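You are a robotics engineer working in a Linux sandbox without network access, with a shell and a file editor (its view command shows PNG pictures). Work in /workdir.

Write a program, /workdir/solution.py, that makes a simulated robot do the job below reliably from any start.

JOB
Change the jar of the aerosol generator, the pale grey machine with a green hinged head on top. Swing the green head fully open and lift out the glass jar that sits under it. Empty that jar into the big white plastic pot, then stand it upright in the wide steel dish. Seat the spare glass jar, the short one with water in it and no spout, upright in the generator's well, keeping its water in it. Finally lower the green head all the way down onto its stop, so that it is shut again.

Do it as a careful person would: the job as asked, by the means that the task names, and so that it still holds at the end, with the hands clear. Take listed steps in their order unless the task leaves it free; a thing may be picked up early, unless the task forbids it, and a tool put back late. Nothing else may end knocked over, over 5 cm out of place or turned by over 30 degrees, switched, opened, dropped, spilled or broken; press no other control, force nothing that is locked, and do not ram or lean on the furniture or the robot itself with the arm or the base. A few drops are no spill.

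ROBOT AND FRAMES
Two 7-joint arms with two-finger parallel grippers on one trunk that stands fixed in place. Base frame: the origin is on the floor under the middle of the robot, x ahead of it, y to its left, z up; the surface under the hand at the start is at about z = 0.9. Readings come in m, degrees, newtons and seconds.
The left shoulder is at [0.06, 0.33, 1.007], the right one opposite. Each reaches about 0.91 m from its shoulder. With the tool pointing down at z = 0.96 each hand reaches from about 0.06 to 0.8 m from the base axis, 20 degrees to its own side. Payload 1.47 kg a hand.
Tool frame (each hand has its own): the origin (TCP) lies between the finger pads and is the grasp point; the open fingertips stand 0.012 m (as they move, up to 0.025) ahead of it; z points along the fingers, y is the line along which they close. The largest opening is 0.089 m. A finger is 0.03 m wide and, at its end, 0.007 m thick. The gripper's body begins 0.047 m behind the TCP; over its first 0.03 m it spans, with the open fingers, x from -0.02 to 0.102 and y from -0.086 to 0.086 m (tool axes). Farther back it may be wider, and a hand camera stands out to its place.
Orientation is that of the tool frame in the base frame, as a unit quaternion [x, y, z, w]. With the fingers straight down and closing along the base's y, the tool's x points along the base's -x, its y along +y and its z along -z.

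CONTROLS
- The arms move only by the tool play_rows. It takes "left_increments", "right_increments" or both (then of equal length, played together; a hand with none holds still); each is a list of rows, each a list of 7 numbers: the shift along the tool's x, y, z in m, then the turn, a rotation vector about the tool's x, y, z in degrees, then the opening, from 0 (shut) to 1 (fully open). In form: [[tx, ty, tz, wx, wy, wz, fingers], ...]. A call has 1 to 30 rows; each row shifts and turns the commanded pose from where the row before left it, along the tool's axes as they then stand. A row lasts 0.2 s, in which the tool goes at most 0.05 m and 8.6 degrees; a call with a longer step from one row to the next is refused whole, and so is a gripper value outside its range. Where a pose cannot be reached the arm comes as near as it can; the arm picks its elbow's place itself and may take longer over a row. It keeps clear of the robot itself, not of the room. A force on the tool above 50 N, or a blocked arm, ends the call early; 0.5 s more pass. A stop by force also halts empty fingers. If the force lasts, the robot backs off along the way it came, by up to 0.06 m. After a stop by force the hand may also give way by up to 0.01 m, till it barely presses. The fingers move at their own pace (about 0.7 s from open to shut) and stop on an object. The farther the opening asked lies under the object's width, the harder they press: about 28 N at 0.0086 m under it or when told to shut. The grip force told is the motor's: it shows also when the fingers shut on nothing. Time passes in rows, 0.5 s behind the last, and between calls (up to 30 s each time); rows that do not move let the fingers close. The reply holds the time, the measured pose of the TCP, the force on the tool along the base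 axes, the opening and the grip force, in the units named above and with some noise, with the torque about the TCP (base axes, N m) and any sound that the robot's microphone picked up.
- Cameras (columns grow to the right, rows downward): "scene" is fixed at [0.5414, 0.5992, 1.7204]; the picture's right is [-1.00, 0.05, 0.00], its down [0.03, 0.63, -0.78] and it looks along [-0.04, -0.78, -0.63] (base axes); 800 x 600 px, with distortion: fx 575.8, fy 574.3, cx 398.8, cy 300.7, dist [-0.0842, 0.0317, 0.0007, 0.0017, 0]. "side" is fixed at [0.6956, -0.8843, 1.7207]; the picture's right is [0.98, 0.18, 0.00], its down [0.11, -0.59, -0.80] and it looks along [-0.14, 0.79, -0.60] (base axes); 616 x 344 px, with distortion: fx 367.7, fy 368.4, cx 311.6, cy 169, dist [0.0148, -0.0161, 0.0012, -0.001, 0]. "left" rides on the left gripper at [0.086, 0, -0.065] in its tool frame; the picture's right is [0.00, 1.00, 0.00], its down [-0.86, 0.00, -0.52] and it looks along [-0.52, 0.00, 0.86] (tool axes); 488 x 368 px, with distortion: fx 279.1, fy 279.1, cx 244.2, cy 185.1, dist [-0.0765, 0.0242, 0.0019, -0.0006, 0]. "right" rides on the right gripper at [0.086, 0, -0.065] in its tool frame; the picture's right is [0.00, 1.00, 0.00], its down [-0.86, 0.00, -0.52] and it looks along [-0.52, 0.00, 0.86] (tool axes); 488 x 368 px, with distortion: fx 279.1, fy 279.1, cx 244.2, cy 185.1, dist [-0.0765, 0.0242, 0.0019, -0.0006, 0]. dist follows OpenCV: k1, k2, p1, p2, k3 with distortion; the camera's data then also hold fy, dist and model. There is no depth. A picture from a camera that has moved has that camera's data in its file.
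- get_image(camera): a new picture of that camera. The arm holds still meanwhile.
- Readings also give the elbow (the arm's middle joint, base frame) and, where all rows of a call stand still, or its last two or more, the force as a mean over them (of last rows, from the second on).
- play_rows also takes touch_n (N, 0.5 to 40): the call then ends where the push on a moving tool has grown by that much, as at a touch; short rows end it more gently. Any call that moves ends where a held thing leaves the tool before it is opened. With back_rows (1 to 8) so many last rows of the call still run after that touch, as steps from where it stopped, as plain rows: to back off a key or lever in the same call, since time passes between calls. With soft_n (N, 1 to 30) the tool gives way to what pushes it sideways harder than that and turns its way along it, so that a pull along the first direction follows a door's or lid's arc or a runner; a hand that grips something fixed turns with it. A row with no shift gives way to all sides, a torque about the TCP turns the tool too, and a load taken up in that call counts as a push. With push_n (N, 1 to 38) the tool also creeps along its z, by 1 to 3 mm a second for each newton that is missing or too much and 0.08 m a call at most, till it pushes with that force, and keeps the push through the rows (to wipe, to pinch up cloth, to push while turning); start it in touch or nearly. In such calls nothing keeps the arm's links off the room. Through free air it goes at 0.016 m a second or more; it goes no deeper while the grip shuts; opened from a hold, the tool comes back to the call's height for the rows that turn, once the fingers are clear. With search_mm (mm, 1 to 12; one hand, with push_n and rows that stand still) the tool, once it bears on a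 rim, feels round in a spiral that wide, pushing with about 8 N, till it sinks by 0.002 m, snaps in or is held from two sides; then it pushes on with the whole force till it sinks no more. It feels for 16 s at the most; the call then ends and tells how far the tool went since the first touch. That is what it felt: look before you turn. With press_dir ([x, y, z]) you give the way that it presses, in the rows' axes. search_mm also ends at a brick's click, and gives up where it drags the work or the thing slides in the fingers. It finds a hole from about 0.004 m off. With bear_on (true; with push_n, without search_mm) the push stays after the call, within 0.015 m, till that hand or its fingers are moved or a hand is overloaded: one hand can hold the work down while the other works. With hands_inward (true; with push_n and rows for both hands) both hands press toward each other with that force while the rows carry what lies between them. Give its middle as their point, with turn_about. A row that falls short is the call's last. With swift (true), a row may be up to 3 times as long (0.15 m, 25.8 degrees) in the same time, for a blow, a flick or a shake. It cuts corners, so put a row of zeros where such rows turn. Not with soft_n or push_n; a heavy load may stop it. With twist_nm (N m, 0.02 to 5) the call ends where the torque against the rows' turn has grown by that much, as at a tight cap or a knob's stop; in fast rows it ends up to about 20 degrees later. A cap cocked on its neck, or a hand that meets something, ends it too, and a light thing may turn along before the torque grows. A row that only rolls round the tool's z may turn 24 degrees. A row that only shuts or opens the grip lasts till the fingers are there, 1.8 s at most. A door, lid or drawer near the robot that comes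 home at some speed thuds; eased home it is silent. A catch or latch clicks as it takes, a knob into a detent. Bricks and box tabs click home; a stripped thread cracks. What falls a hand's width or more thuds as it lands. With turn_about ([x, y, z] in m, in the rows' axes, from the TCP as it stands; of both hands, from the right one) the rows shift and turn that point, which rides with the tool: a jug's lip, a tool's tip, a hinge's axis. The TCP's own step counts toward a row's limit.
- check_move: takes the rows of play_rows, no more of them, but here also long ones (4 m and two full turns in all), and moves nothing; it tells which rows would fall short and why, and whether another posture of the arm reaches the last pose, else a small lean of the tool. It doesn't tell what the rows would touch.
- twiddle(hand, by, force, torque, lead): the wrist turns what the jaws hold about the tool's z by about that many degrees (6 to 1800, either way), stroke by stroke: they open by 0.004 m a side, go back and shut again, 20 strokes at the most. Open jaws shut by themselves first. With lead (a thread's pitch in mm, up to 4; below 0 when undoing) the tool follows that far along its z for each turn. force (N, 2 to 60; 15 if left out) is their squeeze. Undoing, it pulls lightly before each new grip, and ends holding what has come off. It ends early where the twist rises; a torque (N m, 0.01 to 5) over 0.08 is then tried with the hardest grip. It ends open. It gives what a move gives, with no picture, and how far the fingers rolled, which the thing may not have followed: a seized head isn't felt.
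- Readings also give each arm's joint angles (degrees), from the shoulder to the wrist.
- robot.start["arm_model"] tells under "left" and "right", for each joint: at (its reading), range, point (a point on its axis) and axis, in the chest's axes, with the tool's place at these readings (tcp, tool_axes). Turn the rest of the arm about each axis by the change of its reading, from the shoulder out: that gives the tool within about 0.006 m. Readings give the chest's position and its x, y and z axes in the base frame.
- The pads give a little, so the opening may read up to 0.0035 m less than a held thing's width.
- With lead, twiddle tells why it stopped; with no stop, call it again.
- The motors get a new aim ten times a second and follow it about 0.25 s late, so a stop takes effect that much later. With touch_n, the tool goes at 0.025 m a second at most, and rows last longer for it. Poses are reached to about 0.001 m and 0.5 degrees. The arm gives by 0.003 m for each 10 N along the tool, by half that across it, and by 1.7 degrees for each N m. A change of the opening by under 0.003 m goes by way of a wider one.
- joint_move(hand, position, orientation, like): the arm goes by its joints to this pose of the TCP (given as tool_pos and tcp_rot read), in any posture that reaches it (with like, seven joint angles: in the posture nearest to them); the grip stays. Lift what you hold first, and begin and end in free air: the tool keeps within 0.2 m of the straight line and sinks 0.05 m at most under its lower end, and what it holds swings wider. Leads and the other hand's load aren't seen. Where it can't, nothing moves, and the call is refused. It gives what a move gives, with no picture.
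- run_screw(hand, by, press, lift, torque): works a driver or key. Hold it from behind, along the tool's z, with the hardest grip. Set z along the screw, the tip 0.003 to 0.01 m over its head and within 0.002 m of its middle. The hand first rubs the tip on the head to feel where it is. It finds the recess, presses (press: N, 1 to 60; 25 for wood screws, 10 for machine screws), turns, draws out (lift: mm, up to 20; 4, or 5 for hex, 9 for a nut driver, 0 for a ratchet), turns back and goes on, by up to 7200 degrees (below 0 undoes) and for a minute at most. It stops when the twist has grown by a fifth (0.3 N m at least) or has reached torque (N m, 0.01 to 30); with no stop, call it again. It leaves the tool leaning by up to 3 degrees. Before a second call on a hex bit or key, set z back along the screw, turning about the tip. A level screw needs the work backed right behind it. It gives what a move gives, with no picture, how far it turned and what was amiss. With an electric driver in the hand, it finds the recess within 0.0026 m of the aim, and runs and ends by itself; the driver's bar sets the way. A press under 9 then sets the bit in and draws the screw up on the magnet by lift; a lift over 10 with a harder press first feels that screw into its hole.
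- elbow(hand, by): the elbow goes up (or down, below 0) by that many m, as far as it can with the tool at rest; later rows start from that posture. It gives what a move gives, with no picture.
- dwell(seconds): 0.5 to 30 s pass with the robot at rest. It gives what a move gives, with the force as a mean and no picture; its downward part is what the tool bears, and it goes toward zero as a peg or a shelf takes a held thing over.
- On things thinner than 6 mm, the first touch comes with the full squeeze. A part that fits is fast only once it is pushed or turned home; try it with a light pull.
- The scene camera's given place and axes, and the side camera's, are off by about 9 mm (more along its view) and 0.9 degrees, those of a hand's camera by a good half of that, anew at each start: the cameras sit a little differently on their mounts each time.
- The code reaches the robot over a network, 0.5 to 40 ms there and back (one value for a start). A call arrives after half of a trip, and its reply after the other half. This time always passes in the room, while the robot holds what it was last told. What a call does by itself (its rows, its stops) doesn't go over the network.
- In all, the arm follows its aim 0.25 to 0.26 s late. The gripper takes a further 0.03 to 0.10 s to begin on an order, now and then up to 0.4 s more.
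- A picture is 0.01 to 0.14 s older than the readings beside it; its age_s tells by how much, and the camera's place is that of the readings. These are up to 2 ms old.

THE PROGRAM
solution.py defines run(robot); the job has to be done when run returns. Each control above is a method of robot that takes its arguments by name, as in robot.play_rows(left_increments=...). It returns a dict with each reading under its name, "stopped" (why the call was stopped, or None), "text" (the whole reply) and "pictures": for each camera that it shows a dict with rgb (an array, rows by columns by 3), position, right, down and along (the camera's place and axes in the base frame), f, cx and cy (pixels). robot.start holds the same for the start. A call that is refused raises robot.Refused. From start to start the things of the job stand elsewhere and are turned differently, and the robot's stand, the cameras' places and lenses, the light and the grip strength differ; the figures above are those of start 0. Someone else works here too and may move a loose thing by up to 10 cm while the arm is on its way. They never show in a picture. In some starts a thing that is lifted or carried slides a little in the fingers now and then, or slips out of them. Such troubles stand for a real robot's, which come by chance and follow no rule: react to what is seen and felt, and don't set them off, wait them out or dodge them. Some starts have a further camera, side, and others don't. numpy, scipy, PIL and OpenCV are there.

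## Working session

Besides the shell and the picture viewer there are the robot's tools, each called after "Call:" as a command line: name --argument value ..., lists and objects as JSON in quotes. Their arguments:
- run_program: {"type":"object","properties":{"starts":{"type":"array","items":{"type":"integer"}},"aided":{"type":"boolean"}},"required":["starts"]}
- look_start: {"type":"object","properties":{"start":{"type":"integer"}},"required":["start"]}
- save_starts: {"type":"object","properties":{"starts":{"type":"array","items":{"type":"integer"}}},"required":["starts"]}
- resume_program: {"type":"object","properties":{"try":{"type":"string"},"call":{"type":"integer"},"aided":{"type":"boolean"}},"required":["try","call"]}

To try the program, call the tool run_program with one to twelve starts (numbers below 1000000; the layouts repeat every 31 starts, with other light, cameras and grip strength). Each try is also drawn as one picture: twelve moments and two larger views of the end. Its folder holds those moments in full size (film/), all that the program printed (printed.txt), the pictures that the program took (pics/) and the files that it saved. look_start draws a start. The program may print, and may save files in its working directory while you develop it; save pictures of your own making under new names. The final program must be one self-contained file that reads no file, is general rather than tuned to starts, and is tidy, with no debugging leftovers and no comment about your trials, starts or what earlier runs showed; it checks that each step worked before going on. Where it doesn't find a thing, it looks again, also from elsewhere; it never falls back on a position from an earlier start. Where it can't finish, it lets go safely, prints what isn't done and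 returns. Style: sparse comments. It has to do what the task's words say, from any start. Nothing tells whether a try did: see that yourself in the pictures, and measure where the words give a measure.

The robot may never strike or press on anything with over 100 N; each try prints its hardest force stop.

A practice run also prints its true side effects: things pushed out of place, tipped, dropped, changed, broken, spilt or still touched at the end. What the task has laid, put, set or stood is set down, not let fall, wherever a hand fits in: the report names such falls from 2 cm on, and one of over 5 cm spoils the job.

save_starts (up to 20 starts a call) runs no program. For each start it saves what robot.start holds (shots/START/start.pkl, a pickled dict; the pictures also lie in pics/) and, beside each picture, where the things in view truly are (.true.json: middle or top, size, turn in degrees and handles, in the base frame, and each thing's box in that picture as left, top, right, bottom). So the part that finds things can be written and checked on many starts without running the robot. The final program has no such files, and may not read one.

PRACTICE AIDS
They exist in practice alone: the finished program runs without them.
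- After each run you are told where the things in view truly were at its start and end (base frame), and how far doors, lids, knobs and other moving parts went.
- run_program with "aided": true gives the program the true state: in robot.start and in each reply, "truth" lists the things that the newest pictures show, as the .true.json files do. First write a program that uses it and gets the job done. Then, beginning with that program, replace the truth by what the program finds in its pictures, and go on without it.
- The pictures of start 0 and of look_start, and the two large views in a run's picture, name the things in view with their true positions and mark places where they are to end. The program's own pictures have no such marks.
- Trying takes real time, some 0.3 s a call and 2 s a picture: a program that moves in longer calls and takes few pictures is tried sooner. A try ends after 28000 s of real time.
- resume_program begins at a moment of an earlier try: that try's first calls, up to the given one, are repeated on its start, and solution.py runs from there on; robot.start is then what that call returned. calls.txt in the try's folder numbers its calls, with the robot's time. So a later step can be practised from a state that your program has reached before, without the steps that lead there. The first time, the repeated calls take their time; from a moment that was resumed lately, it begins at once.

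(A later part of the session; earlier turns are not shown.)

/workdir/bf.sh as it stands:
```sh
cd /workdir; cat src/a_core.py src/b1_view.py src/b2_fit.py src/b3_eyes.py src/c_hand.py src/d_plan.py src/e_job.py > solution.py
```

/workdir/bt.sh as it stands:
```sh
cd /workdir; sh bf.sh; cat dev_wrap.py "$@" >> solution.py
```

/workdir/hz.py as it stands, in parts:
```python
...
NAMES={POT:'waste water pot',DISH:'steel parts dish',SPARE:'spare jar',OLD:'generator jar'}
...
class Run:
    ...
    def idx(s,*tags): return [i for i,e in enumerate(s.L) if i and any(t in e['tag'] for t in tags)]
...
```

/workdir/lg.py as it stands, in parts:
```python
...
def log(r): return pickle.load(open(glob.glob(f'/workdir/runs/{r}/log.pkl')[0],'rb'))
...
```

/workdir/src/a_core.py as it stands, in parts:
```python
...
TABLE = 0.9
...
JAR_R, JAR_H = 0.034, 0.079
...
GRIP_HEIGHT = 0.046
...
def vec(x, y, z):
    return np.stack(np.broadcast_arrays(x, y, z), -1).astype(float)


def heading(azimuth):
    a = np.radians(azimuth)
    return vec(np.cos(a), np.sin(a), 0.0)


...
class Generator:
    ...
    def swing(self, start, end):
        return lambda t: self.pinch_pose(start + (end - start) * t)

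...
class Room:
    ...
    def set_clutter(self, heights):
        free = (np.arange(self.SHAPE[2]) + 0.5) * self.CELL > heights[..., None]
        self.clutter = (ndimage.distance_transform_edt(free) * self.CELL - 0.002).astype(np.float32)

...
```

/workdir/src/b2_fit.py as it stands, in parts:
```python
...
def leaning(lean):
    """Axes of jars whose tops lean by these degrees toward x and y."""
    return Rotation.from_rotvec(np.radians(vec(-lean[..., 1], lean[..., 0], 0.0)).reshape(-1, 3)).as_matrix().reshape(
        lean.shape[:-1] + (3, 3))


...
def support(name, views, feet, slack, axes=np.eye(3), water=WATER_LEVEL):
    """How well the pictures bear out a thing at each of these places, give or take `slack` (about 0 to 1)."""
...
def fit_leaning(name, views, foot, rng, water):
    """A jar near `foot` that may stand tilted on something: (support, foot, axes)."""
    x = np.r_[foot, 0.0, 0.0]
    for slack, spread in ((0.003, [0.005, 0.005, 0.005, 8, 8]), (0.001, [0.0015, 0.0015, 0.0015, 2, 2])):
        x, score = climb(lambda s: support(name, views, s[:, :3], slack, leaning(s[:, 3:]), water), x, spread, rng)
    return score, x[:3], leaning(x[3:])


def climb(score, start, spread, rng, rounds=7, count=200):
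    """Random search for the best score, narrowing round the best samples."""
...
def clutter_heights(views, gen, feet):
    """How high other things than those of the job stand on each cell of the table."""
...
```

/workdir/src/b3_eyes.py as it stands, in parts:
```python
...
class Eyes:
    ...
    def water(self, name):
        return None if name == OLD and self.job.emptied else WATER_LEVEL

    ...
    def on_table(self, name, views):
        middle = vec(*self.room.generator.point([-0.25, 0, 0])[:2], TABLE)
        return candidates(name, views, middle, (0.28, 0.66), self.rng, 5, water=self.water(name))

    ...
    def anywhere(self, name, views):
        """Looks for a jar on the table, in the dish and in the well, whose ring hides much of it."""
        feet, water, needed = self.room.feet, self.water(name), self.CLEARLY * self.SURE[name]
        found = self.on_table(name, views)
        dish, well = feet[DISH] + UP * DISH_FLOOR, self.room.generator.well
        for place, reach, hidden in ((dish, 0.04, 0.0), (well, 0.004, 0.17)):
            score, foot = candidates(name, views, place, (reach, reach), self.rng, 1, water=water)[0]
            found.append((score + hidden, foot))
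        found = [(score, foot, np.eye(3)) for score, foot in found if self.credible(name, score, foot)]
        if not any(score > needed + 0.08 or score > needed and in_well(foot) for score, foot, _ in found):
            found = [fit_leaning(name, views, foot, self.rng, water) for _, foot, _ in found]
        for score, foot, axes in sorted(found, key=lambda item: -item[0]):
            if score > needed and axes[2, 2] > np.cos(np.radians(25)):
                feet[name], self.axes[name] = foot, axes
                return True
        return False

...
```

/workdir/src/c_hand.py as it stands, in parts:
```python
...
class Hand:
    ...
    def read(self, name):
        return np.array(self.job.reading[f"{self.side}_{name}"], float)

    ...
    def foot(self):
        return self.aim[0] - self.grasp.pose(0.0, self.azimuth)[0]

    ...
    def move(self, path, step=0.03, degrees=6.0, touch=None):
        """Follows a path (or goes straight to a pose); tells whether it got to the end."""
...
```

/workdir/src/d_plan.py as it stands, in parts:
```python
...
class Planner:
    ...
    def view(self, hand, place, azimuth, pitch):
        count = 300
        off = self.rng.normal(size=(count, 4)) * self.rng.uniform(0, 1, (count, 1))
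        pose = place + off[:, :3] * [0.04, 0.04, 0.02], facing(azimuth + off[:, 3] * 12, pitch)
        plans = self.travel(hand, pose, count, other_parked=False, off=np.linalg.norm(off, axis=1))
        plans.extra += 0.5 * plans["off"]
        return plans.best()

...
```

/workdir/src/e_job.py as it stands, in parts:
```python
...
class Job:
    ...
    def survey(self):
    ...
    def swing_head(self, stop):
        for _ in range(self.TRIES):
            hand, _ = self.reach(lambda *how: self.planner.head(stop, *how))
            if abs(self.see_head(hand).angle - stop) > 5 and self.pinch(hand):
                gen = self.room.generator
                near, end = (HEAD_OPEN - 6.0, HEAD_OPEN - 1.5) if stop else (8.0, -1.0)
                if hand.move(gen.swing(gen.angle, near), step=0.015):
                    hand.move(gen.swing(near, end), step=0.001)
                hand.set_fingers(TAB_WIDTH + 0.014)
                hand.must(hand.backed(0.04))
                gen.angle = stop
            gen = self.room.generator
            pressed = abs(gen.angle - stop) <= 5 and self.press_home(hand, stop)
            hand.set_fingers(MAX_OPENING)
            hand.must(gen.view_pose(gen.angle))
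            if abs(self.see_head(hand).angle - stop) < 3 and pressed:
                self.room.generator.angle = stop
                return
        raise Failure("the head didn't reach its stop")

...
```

```bash
cd /workdir && cat src/b1_view.py; cat hz.py; ls runs | tail -30
```

```text
# ---------------------------------------------------------------- pictures

GLASS_TINT = 0.02


class View:
    """A picture with the lens distortion taken out. `mount` corrects the camera's place and is shared."""
    BORDER = 24

    def __init__(self, camera, picture, mount, hand=None):
        self.camera, self.mount = camera, mount
        self.given = (np.array(picture["position"], float), Rotation.from_matrix(
            np.c_[picture["right"], picture["down"], picture["along"]]).as_matrix())
        fx, fy = picture["f"], picture.get("fy", picture["f"])
        lens = np.array([[fx, 0, picture["cx"]], [0, fy, picture["cy"]], [0, 0, 1]])
        self.lens = lens + [[0, 0, self.BORDER], [0, 0, self.BORDER], [0, 0, 0]]
        height, width = picture["rgb"].shape[:2]
        u, v = cv2.initUndistortRectifyMap(lens, np.array(picture.get("dist", [0.0] * 5), float), None, self.lens,
                                           (width + 2 * self.BORDER, height + 2 * self.BORDER), cv2.CV_32FC1)
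        self.rgb = cv2.remap(picture["rgb"].astype(np.float32), u, v, cv2.INTER_CUBIC, borderMode=cv2.BORDER_REPLICATE)
        self.rgb = self.rgb.clip(0, 255)
        self.framed = ((u > 2) & (u < width - 3) & (v > 2) & (v < height - 3)).astype(np.uint8)
        self.valid = self.framed.copy()
        if hand:
            self.mask_fingers(*hand)
        self.hand, self.fields, self.blurs = hand, {}, {}

    def pose(self, mount=None):
        mount = self.mount if mount is None else mount
        p, rot = self.given
        return p + rot @ mount[:3], rot @ Rotation.from_rotvec(mount[3:]).as_matrix()

    def project(self, points, mount=None):
        p, rot = self.pose(mount)
        image = (points - p) @ (self.lens @ rot.T).T
        return image[..., :2] / np.maximum(image[..., 2:], 1e-3)

    def rays(self, pixels, mount=None):
        p, rot = self.pose(mount)
        ways = np.c_[pixels, np.ones(len(pixels))] @ (rot @ np.linalg.inv(self.lens)).T
        return p, ways / np.linalg.norm(ways, axis=1, keepdims=True)

    def at_height(self, pixels, z):
        p, ways = self.rays(pixels)
        return p + ways * (z - p[2]) / np.minimum(ways[:, 2:], -1e-3)

    def mask_fingers(self, pose, opening):
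        inner, tip = opening / 2 - 0.004, tip_ahead(opening) + 0.006
        for sign in (1, -1):
            corners = [[x, sign * y, z] for x in (-0.02, 0.02) for y, z in (
                (inner, tip), (inner + 0.016, tip), (inner + 0.036, -0.045), (inner - 0.004, -0.045))]
            outline = cv2.convexHull(self.project(pose[0] + corners @ pose[1].T).astype(np.int32))
            cv2.fillConvexPoly(self.valid, outline, 0)

    def mask_balls(self, balls):
        p, rot = self.pose()
        for ball, pixel, depth in zip(balls, self.project(balls[:, :3]), (balls[:, :3] - p) @ rot[:, 2]):
            if depth > 0.15:
                cv2.circle(self.valid, pixel.astype(int).tolist(), int(self.lens[0, 0] * ball[3] / depth), 0, -1)

    def field(self, name):
        if name not in self.fields:
            self.fields[name] = getattr(self, "_" + name)()
        return self.fields[name]

    def _dark(self):
        return -np.sqrt(self.rgb.mean(2) / np.percentile(self.rgb.mean(2), 90))

    def _balanced(self):
        grey = self.rgb.mean(2)
        low, high = np.percentile(grey[self.valid > 0], [55, 92])
        return self.rgb / np.median(self.rgb[(grey >= low) & (grey <= high) & (self.valid > 0)], 0).clip(1)

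    def _green(self):
        """The blue-green of the generator's head."""
        r, g, b = np.moveaxis(self.field("balanced"), 2, 0)
        return (np.minimum(g, b) - r - np.maximum(b - g, 0)).clip(0)

    def _tint(self):
        """The faint blue-green of the jars' glass and of water."""
        return cv2.GaussianBlur(self.field("balanced") @ np.float32([-1, 0.5, 0.5]), (0, 0), 1.0)

    def _glare(self):
        return cv2.dilate((self.rgb.max(2) > 251).astype(np.float32), np.ones((3, 3)))

    def _grain(self):
        """Which way the edges run, as cosine and sine of twice their angle; faint and strong edges count alike."""
        grey = cv2.GaussianBlur(self.field("dark"), (0, 0), 0.8)
        gx, gy = (cv2.Sobel(grey, cv2.CV_32F, k, 1 - k, scale=0.125) for k in (1, 0))
        square = gx ** 2 + gy ** 2
        floor = (3 * np.median(np.sqrt(square))) ** 2
        crest = square / (cv2.dilate(square, np.ones((5, 5))) + floor)
        return np.dstack([gx ** 2 - gy ** 2, 2 * gx * gy]) * (crest / (square + 1e-12))[..., None]

    def _bare(self):
        """Wide stretches of plain, pale surface: nothing stands in front of these."""
        grey = self.blurred("dark", 0.8)
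        slope = np.hypot(*(cv2.Sobel(grey, cv2.CV_32F, k, 1 - k, scale=0.125) for k in (1, 0)))
        colour = cv2.GaussianBlur(self.field("balanced"), (0, 0), 1.5)
        plain = (slope < 0.006) & (np.ptp(colour, axis=2) < 0.09) & (colour.mean(2) > 0.6) & (self.valid > 0)
        plain = cv2.morphologyEx(plain.astype(np.uint8), cv2.MORPH_OPEN, np.ones((5, 5)))
        _, labels, stats, _ = cv2.connectedComponentsWithStats(plain, connectivity=4)
        return cv2.erode(plain * (stats[:, cv2.CC_STAT_AREA] > 0.03 * plain.size)[labels], np.ones((3, 3)))

    def blurred(self, name, sigma):
        if self.blurs.get(name, [None])[0] != sigma:
            self.blurs[name] = sigma, cv2.GaussianBlur(self.field(name), (0, 0), sigma)
        return self.blurs[name][1]

    def sample(self, image, pixels):
        flat = np.ascontiguousarray(pixels, np.float32).reshape(-1, 2)
        rows = np.resize(flat, (len(flat) // 1024 + 1, 1024, 2))
        values = cv2.remap(image, rows, None, cv2.INTER_LINEAR).reshape(-1, *image.shape[2:])
        return values[:len(flat)].reshape(pixels.shape[:-1] + image.shape[2:])

    def across(self, curve):
        """A curve's pixels and its outward normals in the picture."""
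        p, rot = self.pose()
        matrix = (self.lens @ rot.T).astype(np.float32)
        image = (curve.reshape(-1, 3).astype(np.float32) @ matrix.T).reshape(curve.shape)
        point = image[..., 0, :] - matrix @ p.astype(np.float32)
        pixels = point[..., :2] / np.maximum(point[..., 2:], 1e-3)
        (ax, ay), (ox, oy) = ([image[..., k, i] - pixels[..., i] * image[..., k, 2] for i in (0, 1)] for k in (1, 2))
        scale = np.sign(ay * ox - ax * oy) / (np.hypot(ax, ay) + 1e-9)
        return pixels, np.stack([ay * scale, -ax * scale], -1)

    def edge_along(self, curve, blur):
        """How well the picture's edges follow a curve, and where the curve is in view."""
        pixels, normals = self.across(curve)
        grain = self.sample(self.blurred("grain", blur), pixels)
        x, y = normals[..., 0], normals[..., 1]
        along = grain[..., 0] * (x * x - y * y) + grain[..., 1] * 2 * x * y
        return along * np.hypot(1, blur / 1.2), self.shows(pixels)

    def glass_inside(self, curve, blur):
        """How well a curve has glass or water on its inner side, and where the curve is in view."""
        pixels, normals = self.across(curve)
        tint, width = self.blurred("tint", blur / 2), 1.0 + blur
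        step = (self.sample(tint, pixels - normals * width) - self.sample(tint, pixels + normals * width)) / GLASS_TINT
        clear = self.sample(self.blurred("glare", width), pixels) < 0.15
        return np.tanh(step) * np.exp(-(step / 5) ** 2) * clear, self.shows(pixels) * clear

    def shows(self, pixels):
        return self.sample(self.valid, pixels)

    def snap(self, name, curve, reach, least):
        """Where, across the curve, a field drops outward most steeply: pixels, normals and which were found."""
        pixels, normals = self.across(curve)
        offsets = np.arange(-reach - 1.5, reach + 1.6, 0.5)
        lines = pixels[:, None] + normals[:, None] * offsets[:, None]
        drop = -ndimage.gaussian_filter1d(self.sample(self.field(name), lines), 2.0, order=1, mode="nearest") * 2
        k = np.argmax((drop * np.exp(-0.5 * (offsets / (1.2 * reach)) ** 2))[:, 2:-2], 1) + 2
        a, b, c = (drop[np.arange(len(k)), k + i] for i in (-1, 0, 1))
        shift = offsets[k] + 0.25 * np.clip((c - a) / np.maximum(2 * b - a - c, 1e-9), -2, 2)
        return pixels + normals * shift[:, None], normals, (b > least) & (np.abs(shift) < reach)

    def _features(self):
        """Small details: their pixels and their looks. Strip by strip, as the whole would take much memory."""
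        grey = cv2.resize(-235 * self.field("dark"), None, fx=2, fy=2, interpolation=cv2.INTER_CUBIC)
        mask = cv2.resize(cv2.erode(self.valid, np.ones((9, 9))), grey.shape[::-1])
        sift, found = cv2.SIFT_create(0, 3, 0.015, 10, 1.6, enable_precise_upscale=True), []
        for top in range(0, len(grey) - 96, 192):
            strip, inner = grey[top:top + 288].clip(0, 255).astype(np.uint8), mask[top:top + 288].copy()
            inner[:48] = inner[240:] = 0
            points, looks = sift.detectAndCompute(strip, inner)
            found += [np.r_[p.response, p.pt[0], p.pt[1] + top, looks[k]] for k, p in enumerate(points)]
        found = np.array(sorted(found, key=lambda row: -row[0])[:1200], np.float32).reshape(-1, 131)
        return found[:, 1:3] / 2 - 0.25, found[:, 3:]


# A curve is an array of [point, tangent, outward direction] along it.
def segment(a, b, outward, count=8):
    a, b = np.asarray(a, float), np.asarray(b, float)
    points = a + (b - a) * (np.arange(count)[:, None] + 0.5) / count
    return np.stack(np.broadcast_arrays(points, (b - a) / np.linalg.norm(b - a), outward), 1)


def circle(radius, height, count=48):
    angles = np.arange(count) * 360.0 / count
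    return np.stack([heading(angles) * radius + UP * height, heading(angles + 90), heading(angles)], 1)


def placed(curve, origin, axes=np.eye(3)):
    curve = curve @ np.swapaxes(axes, -1, -2)[..., None, :, :]
    return curve + np.asarray(origin)[..., None, None, :] * [[1], [0], [0]]


def softened(errors):
    """Residuals that give little weight to outliers."""
    return np.sign(errors) * np.sqrt(np.log1p(errors ** 2))


# Edges of a finger from the middle of its pad's tip: start, end, outward direction.
FINGER_EDGES = np.array([
    [0.015, 0.003, -0.002, 0.015, 0.0065, -0.002, 0, 0, 1],
    [0.01, 0.0, -0.0018, -0.012, 0.0, -0.0018, 0, 0, 1],
    [-0.0145, 0.0, -0.004, -0.0145, 0.0, -0.028, -1, 0, 0],
    [0.015, 0.0075, -0.004, 0.015, 0.0075, -0.014, 0, 1, 0],
    [0.015, 0.0085, -0.02, 0.015, 0.0085, -0.036, 0, 1, 0]])


def finger_outline(pose, opening):
    edges = np.concatenate([segment(*edge.reshape(3, 3), 4) for edge in FINGER_EDGES])
    edges = placed(edges, [0, opening / 2, tip_ahead(opening)])
    return placed(np.r_[edges, edges * [1, -1, 1]], *pose)


def matches(a, b):
    (pa, la), (pb, lb) = a.field("features"), b.field("features")
    if min(len(pa), len(pb)) < 2:
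        return np.zeros((0, 2)), np.zeros((0, 2))
    pairs = [m for m, n in cv2.BFMatcher().knnMatch(la, lb, k=2) if m.distance < 0.78 * n.distance]
    return pa[[m.queryIdx for m in pairs]], pb[[m.trainIdx for m in pairs]]


def calibrate(views, mounts):
    """Finds how the cameras sit: rays to the same detail have to meet, and the fingers have to show where they are."""
    cameras = list(mounts)
    spread = np.ravel([[0.005] * 3 + [0.006] * 3 if c in SIDES else [0.008] * 3 + [0.012] * 3 for c in cameras])

    def mount(x, view):
        return x.reshape(-1, 6)[cameras.index(view.camera)]

    def misses(x, a, b, pa, pb):
        (oa, ra), (ob, rb) = a.rays(pa, mount(x, a)), b.rays(pb, mount(x, b))
        na, nb = np.cross(oa - ob, rb), np.cross(oa - ob, ra)
        return (na * ra).sum(1) / np.sqrt((na ** 2).sum(1) / a.lens[0, 0] ** 2 + (nb ** 2).sum(1) / b.lens[0, 0] ** 2)

    pairs = [(a, b, *matches(a, b)) for k, a in enumerate(views) for b in views[:k]
             if np.linalg.norm(a.given[0] - b.given[0]) > 0.04]
    x = np.ravel([mounts[c] for c in cameras])
    for gate, scale, reach in ((25.0, 4.0, 0), (6.0, 1.2, 14), (2.0, 0.5, 5), (2.0, 0.4, 2.5)):
        near = [(a, b, pa[k], pb[k]) for a, b, pa, pb in pairs for k in [np.abs(misses(x, a, b, pa, pb)) < gate]
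                if k.sum() > 3]
        fingers = [(view, curve[:, 0], *view.snap("dark", curve, reach, 0.03)) for view in views
                   if view.hand and reach for curve in [finger_outline(*view.hand)]]

        def errors(x):
            off = [misses(x, *pair) / scale for pair in near]
            off += [((view.project(points, mount(x, view)) - pixels) * normals).sum(1)[found] / (2 * scale)
                    for view, points, pixels, normals, found in fingers]
            return np.r_[softened(np.concatenate(off + [[]])), x / spread]

        x = least_squares(errors, x, x_scale=spread, max_nfev=10).x
        for camera, values in zip(cameras, x.reshape(-1, 6)):
            mounts[camera][:] = values
"""offline harness"""
import pickle,glob,os,sys,time,numpy as np,cv2
from lg import log,lab
from tile import tile
np.set_printoptions(precision=4,suppress=True,linewidth=200)
exec(''.join(open(f).read() for f in ['/workdir/src/a_core.py']+sorted(glob.glob('/workdir/src/b*.py'))))
RUNS=sorted(r.split('/')[-2] for r in glob.glob('/workdir/runs/*/log.pkl') if int(r.split('/')[-2][:3])>=14)
NAMES={POT:'waste water pot',DISH:'steel parts dish',SPARE:'spare jar',OLD:'generator jar'}
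def hand_of(rd,c): return ((np.array(rd[c+'_tool_pos']),Rotation.from_quat(rd[c+'_tcp_rot']).as_matrix()),rd[c+'_opening']) if c in SIDES else None
class Run:
    def __init__(s,name,cal=True):
        s.name=name;s.L=L=log(name);st=L[0]['start'];s.mounts={c:np.zeros(6) for c in st['pictures']}
        f=f'/workdir/runs/{name}/mounts.pkl'
        if cal and os.path.exists(f):
            for c,m in pickle.load(open(f,'rb')).items(): s.mounts[c][:]=m
        s.T=L[-1]['truth'];s.W=np.array(s.T['well of the generator']['top'],float)
        s.ns=next((i for i,e in enumerate(L) if i and not e['tag'].startswith(('survey','get_bearings','gb.'))),len(L))
    def start(s):
        st=s.L[0]['start'];return [View(c,p,s.mounts[c],hand_of(st,c)) for c,p in st['pictures'].items()]
    def view(s,i):
        e=s.L[i];v=View(e['cam'],e['pic'],s.mounts[e['cam']],hand_of(e['reading'],e['cam']))
        if not hasattr(s,'arms'): s.arms={h:Arm(s.L[0]['start'],h) for h in SIDES}
        for h,a in s.arms.items(): v.mask_balls(np.c_[a.balls(np.radians(e['reading'][h+'_joint angles'])[None])[0],a.radii])
        return v
    def survey(s): return [s.view(i) for i in range(1,s.ns)]
    def idx(s,*tags): return [i for i,e in enumerate(s.L) if i and any(t in e['tag'] for t in tags)]
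    def foot(s,i,n):
        t=s.L[i]['truth'].get(NAMES[n]) or s.T[NAMES[n]];return np.array(t['centre'][:2]+[t['centre'][2]-JAR_H/2+.0005 if 'jar' in n else TABLE])
def img(v,gain=True):
    r=v.rgb*(220/np.percentile(v.rgb,98) if gain else 1);return np.ascontiguousarray(r.clip(0,255).astype(np.uint8)[:,:,::-1])
def draw(im,v,pts,col=(0,0,255),k=1):
    for p in v.project(np.reshape(pts,(-1,3))):
        if abs(p).max()<5000: cv2.circle(im,tuple(int(x) for x in ((p+.5)*k-.5)*16),10,col,-1,cv2.LINE_AA,4)
    return im
031_start209
032_start201
033_start210
033_start211
033_start212
033_start213
033_start214
033_start215
033_start216
033_start217
034_start218
034_start219
034_start221
034_start222
035_start223
035_start224
035_start225
035_start226
035_start227
035_start228
035_start229
035_start230
036_start231
036_start232
036_start233
036_start234
036_start235
036_start236
036_start237
036_start239
```

```bash
cd /workdir && cat t_lost.py; cat lg.py; python - <<'E'
from lg import log
L=log('036_start231')
print(len(L))
for i,e in enumerate(L[:90]):
    if i: print(i,e['tag'][:70],e['cam'])
E
```

```text
"""replays a later survey of a run"""
from hz import *
exec(open('src/c_hand.py').read()+open('src/d_plan.py').read()+open('src/e_job.py').read())
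class Rb: pass
R=Run(sys.argv[1]);rb=Rb();rb.start=R.L[0]['start'];j=Job(rb);e=j.eyes
ii=[i for i in R.idx('look_round') if i>=R.ns];groups=np.split(ii,np.nonzero(np.diff(ii)>1)[0]+1)
for g in groups:
    l=R.L[g[0]];j.room.generator=Generator(l['gen']['well'],l['gen']['yaw'],l['gen']['angle']);j.room.feet=dict(l['feet']);j.jar,j.emptied=l['jar'],l['emptied'];e.calibrated=True
    j.room.set_clutter(clutter_heights(R.survey(),j.room.generator,{n:R.foot(R.ns-1,n) for n in NAMES}));j.room.feet.pop(j.jar,0)
    V=[R.view(i) for i in g];print(e.survey(V),{n:((f-R.foot(g[-1],n))*1e3).round(1) for n,f in j.room.feet.items()},e.axes[j.jar][2])
    for n in (OLD,SPARE): print(n,'true place',candidates(n,V,R.foot(g[-1],n),(.004,.004),j.rng,1,water=e.water(n))[0][0],[(round(float(s),2),round(float(fit_leaning(n,V,f,j.rng,e.water(n))[0]),2),bool(e.credible(n,s,f))) for s,f in e.on_table(n,V)])
import pickle,cv2,numpy as np,glob
from tile import tile
def log(r): return pickle.load(open(glob.glob(f'/workdir/runs/{r}/log.pkl')[0],'rb'))
def bgr(e): return np.ascontiguousarray((e['pic'] if 'pic' in e else e)['rgb'][:,:,::-1])
def lab(im,t):
    im=im.copy();cv2.putText(im,str(t),(5,16),0,.5,(0,0,255),1);return im
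if __name__=='__main__':
    import sys
    L=log(sys.argv[1]);idx=[int(a) for a in sys.argv[4:]]
    tile([lab(bgr(L[i]),f"{i} {L[i]['tag'][-28:]}") for i in idx],'/workdir/view/t.png',int(sys.argv[2]),int(sys.argv[3]))
204
1 survey.look_round.take_fixed.take scene
2 survey.look_round.take_fixed.take side
3 survey.look_round.look_from.take left
4 survey.look_round.look_from.take left
5 survey.look_round.look_from.take left
6 survey.look_round.look_from.take left
7 survey.look_round.look_from.take right
8 survey.look_round.look_from.take right
9 survey.look_round.look_from.take right
10 survey.look_round.look_from.take right
11 swing_head.see_head.head.take right
12 swing_head.pinch.see_head.head.take right
13 swing_head.see_head.head.take right
14 handle.take.close_in.look_for_jar.find.take right
15 handle.take.close_in.look_for_jar.find.take right
16 handle.take.close_in.held.take right
17 handle.lift.held.take right
18 handle.lift.held.take right
19 handle.empty.still_there.find.take right
20 handle.empty.still_there.find.take_fixed.take scene
21 handle.empty.still_there.find.take_fixed.take side
22 handle.empty.still_there.find.take right
23 handle.empty.still_there.find.take_fixed.take scene
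24 handle.empty.still_there.find.take_fixed.take side
25 handle.empty.shows_water.take right
26 handle.stand_in_dish.held.take right
27 handle.stand_in_dish.still_there.find.take right
28 handle.stand_in_dish.still_there.find.take_fixed.take scene
29 handle.stand_in_dish.still_there.find.take_fixed.take side
30 handle.stand_in_dish.still_there.find.take right
31 handle.stand_in_dish.still_there.find.take_fixed.take scene
32 handle.stand_in_dish.still_there.find.take_fixed.take side
33 handle.look_for_jar.find.take right
34 handle.take.close_in.look_for_jar.find.take left
35 handle.take.close_in.look_for_jar.find.take left
36 handle.take.close_in.held.take left
37 handle.lift.held.take left
38 handle.survey.look_round.take_fixed.take scene
39 handle.survey.look_round.take_fixed.take side
40 handle.survey.look_round.look_from.take left
41 handle.survey.look_round.look_from.take left
42 handle.survey.look_round.look_from.take left
43 handle.survey.look_round.look_from.take left
44 handle.survey.look_round.look_from.take right
45 handle.survey.look_round.look_from.take right
46 handle.survey.look_round.look_from.take right
47 handle.survey.look_round.look_from.take right
48 handle.survey.look_closer.look_from.take left
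49 handle.survey.look_closer.look_from.take left
50 handle.survey.look_closer.look_from.take right
51 handle.survey.look_closer.look_from.take right
52 handle.take.close_in.look_for_jar.find.take left
53 handle.take.close_in.look_for_jar.survey.look_round.take_fixed.take scene
54 handle.take.close_in.look_for_jar.survey.look_round.take_fixed.take side
55 handle.take.close_in.look_for_jar.survey.look_round.look_from.take left
56 handle.take.close_in.look_for_jar.survey.look_round.look_from.take left
57 handle.take.close_in.look_for_jar.survey.look_round.look_from.take left
58 handle.take.close_in.look_for_jar.survey.look_round.look_from.take left
59 handle.take.close_in.look_for_jar.survey.look_round.look_from.take right
60 handle.take.close_in.look_for_jar.survey.look_round.look_from.take right
61 handle.take.close_in.look_for_jar.survey.look_round.look_from.take right
62 handle.take.close_in.look_for_jar.survey.look_round.look_from.take right
63 handle.take.close_in.look_for_jar.find.take right
64 handle.take.close_in.look_for_jar.survey.look_round.take_fixed.take scene
65 handle.take.close_in.look_for_jar.survey.look_round.take_fixed.take side
66 handle.take.close_in.look_for_jar.survey.look_round.look_from.take left
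67 handle.take.close_in.look_for_jar.survey.look_round.look_from.take left
68 handle.take.close_in.look_for_jar.survey.look_round.look_from.take left
69 handle.take.close_in.look_for_jar.survey.look_round.look_from.take left
70 handle.take.close_in.look_for_jar.survey.look_round.look_from.take right
71 handle.take.close_in.look_for_jar.survey.look_round.look_from.take right
72 handle.take.close_in.look_for_jar.survey.look_round.look_from.take right
73 handle.take.close_in.look_for_jar.survey.look_round.look_from.take right
74 handle.take.close_in.look_for_jar.find.take right
75 handle.take.close_in.look_for_jar.survey.look_round.take_fixed.take scene
76 handle.take.close_in.look_for_jar.survey.look_round.take_fixed.take side
77 handle.take.close_in.look_for_jar.survey.look_round.look_from.take left
78 handle.take.close_in.look_for_jar.survey.look_round.look_from.take left
79 handle.take.close_in.look_for_jar.survey.look_round.look_from.take left
80 handle.take.close_in.look_for_jar.survey.look_round.look_from.take left
81 handle.take.close_in.look_for_jar.survey.look_round.look_from.take right
82 handle.take.close_in.look_for_jar.survey.look_round.look_from.take right
83 handle.take.close_in.look_for_jar.survey.look_round.look_from.take right
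84 handle.take.close_in.look_for_jar.survey.look_round.look_from.take right
85 handle.take.close_in.look_for_jar.find.take right
86 handle.take.close_in.look_for_jar.survey.look_round.take_fixed.take scene
87 handle.take.close_in.look_for_jar.survey.look_round.take_fixed.take side
88 handle.take.close_in.look_for_jar.survey.look_round.look_from.take left
89 handle.take.close_in.look_for_jar.survey.look_round.look_from.take left
```

```bash
cd /workdir && cat dev_wrap.py; ls runs/036_start231; head -c 1500 runs/036_start231/printed.txt; du -sh runs; df -h /workdir | tail -1
```

```text
import pickle,time,sys
np.set_printoptions(precision=4,suppress=True,linewidth=200)
NAMES={POT:'waste water pot',DISH:'steel parts dish',SPARE:'spare jar',OLD:'generator jar'}
def stack():
    f=sys._getframe(2);n=[]
    while f:
        if f.f_code.co_name not in('run','<lambda>','<genexpr>','call','play','must','<module>','_run_code','_run_module_code','run_path','_run_module_as_main','w','f'): n.append(f.f_code.co_name)
        f=f.f_back
    return '.'.join(n[::-1])
class Spy:
    def __init__(s,r):
        s.r=r;s.start=r.start;s.Refused=r.Refused;s.T={};s.log=[];s.last=r.start;s.job=None;s.n=0;s.upd(r.start)
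        s.log.append(dict(tag='start',start={k:v for k,v in r.start.items()},truth=dict(s.T)))
    def upd(s,r):
        for t in r.get('truth',[]):
            o=s.T.get(t['name'])
            held=s.job and any(h.grasp for h in s.job.hands) and 'jar' in t['name']
            if o and 'centre' in t and t['name'] not in('generator head','memory card','lab bottle','cap') and not held and np.linalg.norm(np.subtract(t['centre'],o['centre']))>.004 and not('jar' in t['name'] and o.get('held')):
                print('!! MOVED',t['name'],o['centre'],t['centre'],t.get('tilt'),'t',s.last['time_s'],'call',s.n)
            s.T[t['name']]=dict(t,held=bool(held))
    def foot(s,n):
        t=s.T.get(NAMES[n])
        return np.array(t['centre'][:2]+[t['centre'][2]-JAR_H/2+.0005 if 'jar' in n else TABLE]) if t else np.full(3,np.nan)
    def get_image(s,camera):
        r=s.r.get_image(camera=camera);s.n+=1;s.upd(r);g=[h.grasp for h in s.job.hands if h.grasp]
        s.log.append(dict(tag=stack(),n=s.n,cam=camera,pic=r['pictures'][camera],truth=dict(s.T),seen=[t['name'] for t in r.get('truth',[])],reading={k:v for k,v in s.last.items() if k not in('pictures','truth','arm_model')},grasp=g and dict(vars(g[0])),
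            feet=dict(s.job.room.feet),gen=s.job.room.generator and dict(vars(s.job.room.generator)),jar=s.job.jar,emptied=s.job.emptied))
        return r
    def __getattr__(s,name):
        def f(**k):
            r=getattr(s.r,name)(**k);s.n+=1
            if 'time_s' in r: s.last=r
            s.upd(r)
            extra=[l for l in r['text'].split('\n') if l and not l.startswith(('left_','right_','time_s','chest','left joints','right joints')) and l!=r['stopped'] and not(name=='elbow' and 'out of reach' in l)]
            if (r['stopped'] and 'as much as was asked' not in r['stopped']) or [e for e in extra if 'as much as was' not in e and('heard' in e or 'press_home' not in stack())]:
                side='left' if 'left_increments' in k or k.get('hand')=='left' else 'right';st=r['stopped'] or ''
                print(' *',s.n,stack(),'t',r['time_s'],side[0],r[side+'_tool_pos'],'op',r[side+'_opening'],'TOUCH' if 'as much as was asked' in st else st[:75],[e[:90] for e in extra if 'as much as was' not in e])
            return r
        return f
def spy_method(cls,name,show):
    o=getattr(cls,name)
    def w(self,*a,**k):
        r=o(self,*a,**k);show(self,r,*a);return r
    setattr(cls,name,w)
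def pl(b): return '%.1f %s %s'%(b['cost'],b['worst'].round(1).tolist(),' '.join('%s%d'%(k[:3],b[k]) for k in('pitch','pick','pour','aside','down','seat') if k in b))
def mm(v): return (np.asarray(v)*1e3).round(1).tolist()
def big(v,lim): return np.abs(v).max()>lim
spy_method(Job,'reach',lambda j,r,*a:r[1]['cost']>2.5 and print('reach',j.robot.n,r[0].side,pl(r[1])))
spy_method(Job,'planned',lambda j,r,*a:r['cost']>2.5 and print('onward',j.robot.n,pl(r)))
spy_method(Job,'pinch',lambda j,r,h:(not r or abs(h.read('ft_force')).max()>5) and print('  pinch',j.robot.n,r,h.opening,h.read('ft_force')))
spy_method(Job,'press_home',lambda j,r,h,st:r or print('  press',j.robot.n,r))
spy_method(Job,'lower',lambda j,r,*a:abs(r)>.003 and print('  lower',j.robot.n,'%.1f mm'%(r*1000)))
spy_method(Job,'look_round',lambda j,r,*a:sum(v.hand is not None for v in r)<8 and print('  views',[v.camera[0] for v in r]))
spy_method(Planner,'unwind',lambda j,r,*a:print('  UNWIND',j.job.robot.n,pl(r)))
def true_gen(s):
    t=s.T.get('well of the generator');h=s.T.get('generator head')
    return Generator(t['top'] if t else [np.nan]*3,0,h['now'] if h else np.nan)
def d_survey(e,r,views,*a):
    s=e.job.robot;o={n[:3]:f-s.foot(n) for n,f in e.room.feet.items()};o['gen']=e.room.generator.well-true_gen(s).well;jar=e.job.jar
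    if r or big(list(o.values()),.003) or s.n>100: print('  survey',s.n,r,{k:mm(v) for k,v in o.items() if big(v,.002)},'tilt',s.T.get(NAMES[jar],{}).get('tilt'),round(np.degrees(np.arccos(min(1,e.axes[jar][2,2])))))
spy_method(Eyes,'survey',d_survey)
def d_find(e,r,n,h):
    s=e.job.robot;d=e.room.feet[n]-s.foot(n)
    if not r or big(d,.005 if n in RIMS else .0035): print('  find',s.n,n,r,mm(d))
spy_method(Eyes,'find',d_find)
def d_head(e,r,h):
    s=e.job.robot;t=true_gen(s);g=e.room.generator
    d=g.head_point(PINCH,g.angle)-t.head_point(PINCH,t.angle)
    if not r or big(d,.0025): print('  head',s.n,r,mm(d),round(g.angle,1),t.angle)
spy_method(Eyes,'head',d_head)
def held_err(e,h):
    s=e.job.robot;t=s.T.get(NAMES[e.job.jar]);g=h.grasp
    if not t: return np.zeros(3),0,0
    p,rot=h.pose;az=h.azimuth;tilt=np.degrees(np.arctan2(-rot[2,2],rot[:,2]@heading(az)))-g.pitch
    return p-turn(heading(az+90),tilt)@(g.ahead*heading(az)+(g.height-.0393)*UP)-t['centre'],tilt,t['tilt']
def d_held(e,r,h,*a):
    d,tilt,tt=held_err(e,h)
    if big(d[:2],.003) or abs(d[2])>.004 or abs(abs(tilt)-tt)>3 or abs(h.grasp.height-GRIP_HEIGHT)>.008 and not getattr(e,'told',0): print('  held',e.job.robot.n,mm(d),'h %.0f tilt %.0f/%d'%(h.grasp.height*1e3,tilt,tt));e.told=1
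spy_method(Eyes,'held',d_held)
spy_method(Eyes,'well',lambda e,r,h:big(r-true_gen(e.job.robot).well,.0017) and print('  well',e.job.robot.n,mm(r-true_gen(e.job.robot).well)))
_init=Job.__init__
def init(j,r): _init(j,r);r.job=j
Job.__init__=init
_run=run
def run(robot):
    s=Spy(robot);t=time.process_time()
    try: _run(s)
    finally:
        pickle.dump(s.log,open('log.pkl','wb'));pickle.dump(s.job.eyes.mounts,open('mounts.pkl','wb'));print('cpu %.0f'%(time.process_time()-t),'pics',len(s.log))
calls.txt
film
film.png
log.pkl
mounts.pkl
pics
printed.txt
solution.py
onward 97 2.7 [0.8, 0.2, 0.1, 0.0] pit30 pou-108 asi38 dow-76
onward 114 2.6 [0.7, 0.2, 0.4, 0.0] pit29 dow-77
 * 149 handle.lift.move t 299.9 l [0.2421, 0.0759, 1.12] op 0.055 stopped in row 11 (left hand): the held thing left the tool; the commanded  []
  survey 204 spare jar {'old': [-1.1, -2.4, 0.0]} tilt 90 0
  survey 232 None {'spa': [2.7, -3.7, 18.3]} tilt 90 21
  find 238 spare jar False [2.7, -3.7, 18.3]
  survey 293 None {'old': [-1.0, -2.5, 0.0], 'spa': [2.5, -4.5, 18.3]} tilt 90 21
  find 299 spare jar False [2.5, -4.5, 18.3]
  survey 354 None {'old': [-0.9, -2.4, 0.0], 'spa': [1.8, -4.3, 18.3]} tilt 90 21
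  find 360 spare jar False [1.8, -4.3, 18.3]
  survey 415 None {'old': [-1.4, -3.8, 0.0], 'spa': [3.6, -3.1, 18.3]} tilt 90 21
  find 421 spare jar False [3.6, -3.1, 18.3]
  survey 476 None {'old': [-0.9, -2.5, 0.0], 'spa': [3.0, -4.3, 18.3]} tilt 90 21
Held up: the spare jar couldn't be gripped.
  survey 526 None {'old': [-0.9, -2.1, 0.0], 'spa': [2.7, -4.3, 18.3]} tilt 90 21
  find 532 spare jar False [2.7, -4.3, 18.3]
  survey 587 None {'old': [-0.9, -2.3, 0.0], 'spa': [2.6, -3.7, 18.3]} tilt 90 21
  find 593 spare jar False [2.6, -3.7, 18.3]
  survey 648 None {'old': [-0.8, -2.4, 0.0], 'spa': [2.6, -3.7, 18.3]} tilt 90 21
  find 654 spare jar False [2.6, -3.7, 18.3]
  survey 709 None {'old': [-0.8, -2.3, 0.0], 'spa': [2.9, -3.3, 18.3]} tilt 90 21
  find 715 spare jar False [2.9, -3.3, 18.3]
  survey 770 None {'old': [-0.7, -3.3, 0.0], 'spa': [1.9, -5.1, 18.35.2G	runs
/dev/vda        252G  6.7G   75G   9% /
```

```bash
cd /workdir && cat > t_ly.py <<'E'
"""lying against leaning hypothesis in later surveys"""
from hz import *
exec(open('src/c_hand.py').read()+open('src/d_plan.py').read()+open('src/e_job.py').read())
class Rb: pass
def fit_lying(name, views, foot, rng):
    def score(s,slack): return support(name, views, vec(s[:,0],s[:,1],foot[2]+JAR_R-GRIP_HEIGHT), slack, leaning(90*heading(s[:,2])[:,:2]), None)
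    best=(-1,None)
    for a in (0,90,180,270):
        x=np.r_[foot[:2],a]
        for slack,spread in ((0.004,[.012,.012,35]),(0.001,[.002,.002,4])):
            x,sc=climb(lambda s:score(s,slack),x,spread,rng,5,120)
        if sc>best[0]: best=sc,x
    return best
for name in sys.argv[1:]:
    R=Run(name);rb=Rb();rb.start=R.L[0]['start'];j=Job(rb);e=j.eyes
    ii=[i for i in R.idx('look_round','look_closer') if i>=R.ns];groups=np.split(ii,np.nonzero(np.diff(ii)>1)[0]+1) if ii else []
    for g in groups[:2]:
        l=R.L[g[0]];j.room.generator=Generator(l['gen']['well'],l['gen']['yaw'],l['gen']['angle']);j.room.feet=dict(l['feet']);j.jar,j.emptied=l['jar'],l['emptied'];e.calibrated=True
        V=[R.view(i) for i in g];n=j.jar;t=R.L[g[-1]]['truth'][NAMES[n]]
        print(name,n,len(V),'true',t['centre'],t.get('tilt'))
        for s,f in e.on_table(n,V)[:3]:
            sl,fl,ax=fit_leaning(n,V,f,j.rng,e.water(n));ly=fit_lying(n,V,f,j.rng)
            print('   at',f[:2].round(3),'stand %.2f dry %.2f lean %.2f (%.0f deg, z %+.0f) lying %.2f'%(s,support(n,V,f[None],.001,water=None)[0],sl,np.degrees(np.arccos(ax[2,2])),(fl[2]-TABLE)*1e3,ly[0]),ly[1].round(3))
E
timeout 560 python t_ly.py 036_start231 031_start201 033_start216 017_start13 2>&1 | tail -40
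```

```text
036_start231 spare jar 14 true [0.325, 0.127, 0.934] 90
   at [0.332 0.123] stand 0.40 dry 0.43 lean 0.46 (20 deg, z +13) lying 0.42 [  0.329   0.127 -14.072]
   at [ 0.331 -0.07 ] stand 0.35 dry 0.32 lean 0.43 (5 deg, z +14) lying 0.24 [  0.33   -0.077 101.177]
   at [0.644 0.132] stand 0.29 dry 0.24 lean 0.45 (20 deg, z +25) lying 0.31 [  0.612   0.121 213.155]
036_start231 spare jar 10 true [0.325, 0.127, 0.934] 90
   at [0.329 0.129] stand 0.40 dry 0.45 lean 0.45 (36 deg, z +6) lying 0.43 [  0.33    0.127 -16.337]
   at [ 0.329 -0.068] stand 0.34 dry 0.29 lean 0.44 (5 deg, z +14) lying 0.32 [ 0.34  -0.06  75.978]
   at [0.483 0.366] stand 0.31 dry 0.10 lean 0.34 (22 deg, z -0) lying 0.22 [  0.497   0.311 117.349]
031_start201 old jar 42 true [0.532, 0.224, 0.946] 74
   at [0.274 0.495] stand 0.72 dry 0.70 lean 0.73 (2 deg, z +4) lying 0.31 [  0.268   0.503 290.109]
   at [0.47  0.163] stand 0.36 dry 0.21 lean 0.42 (41 deg, z -10) lying 0.34 [ 0.472  0.197 88.272]
   at [0.483 0.201] stand 0.36 dry 0.29 lean 0.40 (17 deg, z -6) lying 0.34 [ 0.472  0.197 88.3  ]
033_start216 spare jar 10 true [0.381, 0.367, 0.939] 0
   at [0.382 0.366] stand 0.71 dry 0.70 lean 0.71 (0 deg, z +1) lying 0.33 [  0.383   0.363 106.441]
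   at [0.295 0.162] stand 0.47 dry 0.35 lean 0.52 (3 deg, z +15) lying 0.29 [  0.308   0.146 -13.88 ]
   at [0.518 0.237] stand 0.29 dry 0.21 lean 0.35 (34 deg, z -9) lying 0.28 [ 0.517  0.238 89.803]
017_start13 spare jar 10 true [0.33, 0.115, 0.939] 0
   at [0.331 0.115] stand 0.70 dry 0.70 lean 0.71 (0 deg, z +2) lying 0.34 [  0.33    0.115 257.377]
   at [0.227 0.298] stand 0.49 dry 0.40 lean 0.50 (2 deg, z +11) lying 0.40 [  0.224   0.303 345.278]
   at [0.47  0.139] stand 0.32 dry 0.24 lean 0.37 (35 deg, z -10) lying 0.31 [  0.469   0.147 268.574]
```

```bash
cd /workdir && grep -H -i -E "thud|heard" runs/03[3-6]_*/printed.txt | cut -c1-260; echo; tail -25 runs/036_start232/calls.txt | cut -c1-200
```

```text
runs/033_start210/printed.txt: * 179 swing_head.press_home.move t 336.7 l [0.6314, 0.1608, 1.1215] op 0.0 TOUCH ['heard: thud']
runs/033_start217/printed.txt: * 179 swing_head.press_home.move t 328.8 r [0.679, -0.0899, 1.1216] op 0.0001 TOUCH ['heard: thud']
runs/035_start230/printed.txt: * 172 swing_head.move t 326.1 l [0.6228, 0.1101, 1.1064] op 0.036  ['heard: thud']
runs/036_start232/printed.txt: * 172 swing_head.move t 338.9 l [0.6189, 0.1599, 1.102] op 0.0359  ['heard: thud']
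runs/036_start233/printed.txt: * 172 swing_head.move t 332.3 l [0.6697, 0.1101, 1.1046] op 0.0362  ['heard: thud']

164 320.2 s get_image
165 322.0 s play_rows
166 322.1 s get_image
167 323.5 s play_rows
168 324.2 s play_rows
169 326.8 s play_rows
170 328.3 s play_rows
171 332.9 s play_rows
172 338.9 s play_rows
173 341.0 s play_rows
174 342.0 s play_rows
175 343.5 s play_rows
176 344.6 s play_rows
177 346.4 s play_rows
178 347.3 s play_rows
179 352.4 s play_rows
180 353.4 s dwell
181 354.1 s play_rows
182 355.9 s play_rows
183 357.6 s play_rows
184 357.7 s get_image
185 360.6 s play_rows
186 361.9 s elbow
187 365.4 s play_rows
188 366.6 s elbow
```

```bash
cd /workdir && python - <<'E'
import re
p='src/b3_eyes.py';s=open(p).read()
old="""            found = [fit_leaning(name, views, foot, self.rng, water) for _, foot, _ in found]
"""
new="""            # With a lean allowed more things fit, so such a fit has to be better.
            fits = [fit_leaning(name, views, foot, self.rng, water) for _, foot, _ in found]
            found += [(score - 0.1, foot, axes) for score, foot, axes in fits]
"""
assert old in s;open(p,'w').write(s.replace(old,new))
p='src/e_job.py';s=open(p).read()
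old="hand.move(gen.swing(near, end), step=0.001)"
assert old in s;open(p,'w').write(s.replace(old,"hand.move(gen.swing(near, end), step=0.0006)"))
E
cat > t_lost2.py <<'E'
"""replays the first later survey of runs"""
from hz import *
exec(open('src/c_hand.py').read()+open('src/d_plan.py').read()+open('src/e_job.py').read())
class Rb: pass
for name in sys.argv[1:]:
    R=Run(name);rb=Rb();rb.start=R.L[0]['start'];j=Job(rb);e=j.eyes
    ii=[i for i in R.idx('look_round','look_closer') if i>=R.ns];groups=np.split(ii,np.nonzero(np.diff(ii)>1)[0]+1)
    for g in groups[:2]:
        g=g[:14]
        l=R.L[g[0]];j.room.generator=Generator(l['gen']['well'],l['gen']['yaw'],l['gen']['angle']);j.room.feet=dict(l['feet']);j.jar,j.emptied=l['jar'],l['emptied'];e.calibrated=True
        j.room.set_clutter(clutter_heights(R.survey(),j.room.generator,{n:R.foot(R.ns-1,n) for n in NAMES}));j.room.feet.pop(j.jar,0)
        V=[R.view(i) for i in g];print(name,e.survey(V,[]),{n:((f-R.foot(g[-1],n))*1e3).round(1) for n,f in j.room.feet.items()},e.axes[j.jar][2])
E
timeout 560 python t_lost2.py 036_start231 031_start201 033_start216 017_start13 2>&1 | tail; sh bt.sh
```

```text
036_start231 spare jar {'old jar': array([-0.7, -1.3,  0. ]), 'pot': array([-0.7,  0.4,  0. ]), 'dish': array([ 0.1, -0.2,  0. ])} [0. 0. 1.]
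036_start231 spare jar {'old jar': array([-1. , -2.5,  0. ]), 'pot': array([-0.7,  0.6,  0. ]), 'dish': array([-0.2,  0.1,  0. ])} [0. 0. 1.]
031_start201 old jar {'pot': array([-0.4, -0.4,  0. ]), 'dish': array([ 0.4, -0.7,  0. ]), 'spare jar': array([ 1.1, -0.9,  0. ])} [0. 0. 1.]
033_start216 None {'old jar': array([-1.1, -1.6,  0. ]), 'pot': array([-1. ,  0.4,  0. ]), 'dish': array([-0.1, -0.5,  0. ]), 'spare jar': array([ 0.7, -0.6,  0. ])} [0. 0. 1.]
017_start13 None {'old jar': array([-0.3,  0.2,  0. ]), 'pot': array([ 0.1, -0.5,  0. ]), 'dish': array([0.5, 0.1, 0. ]), 'spare jar': array([0.6, 0.1, 0. ])} [0. 0. 1.]
```

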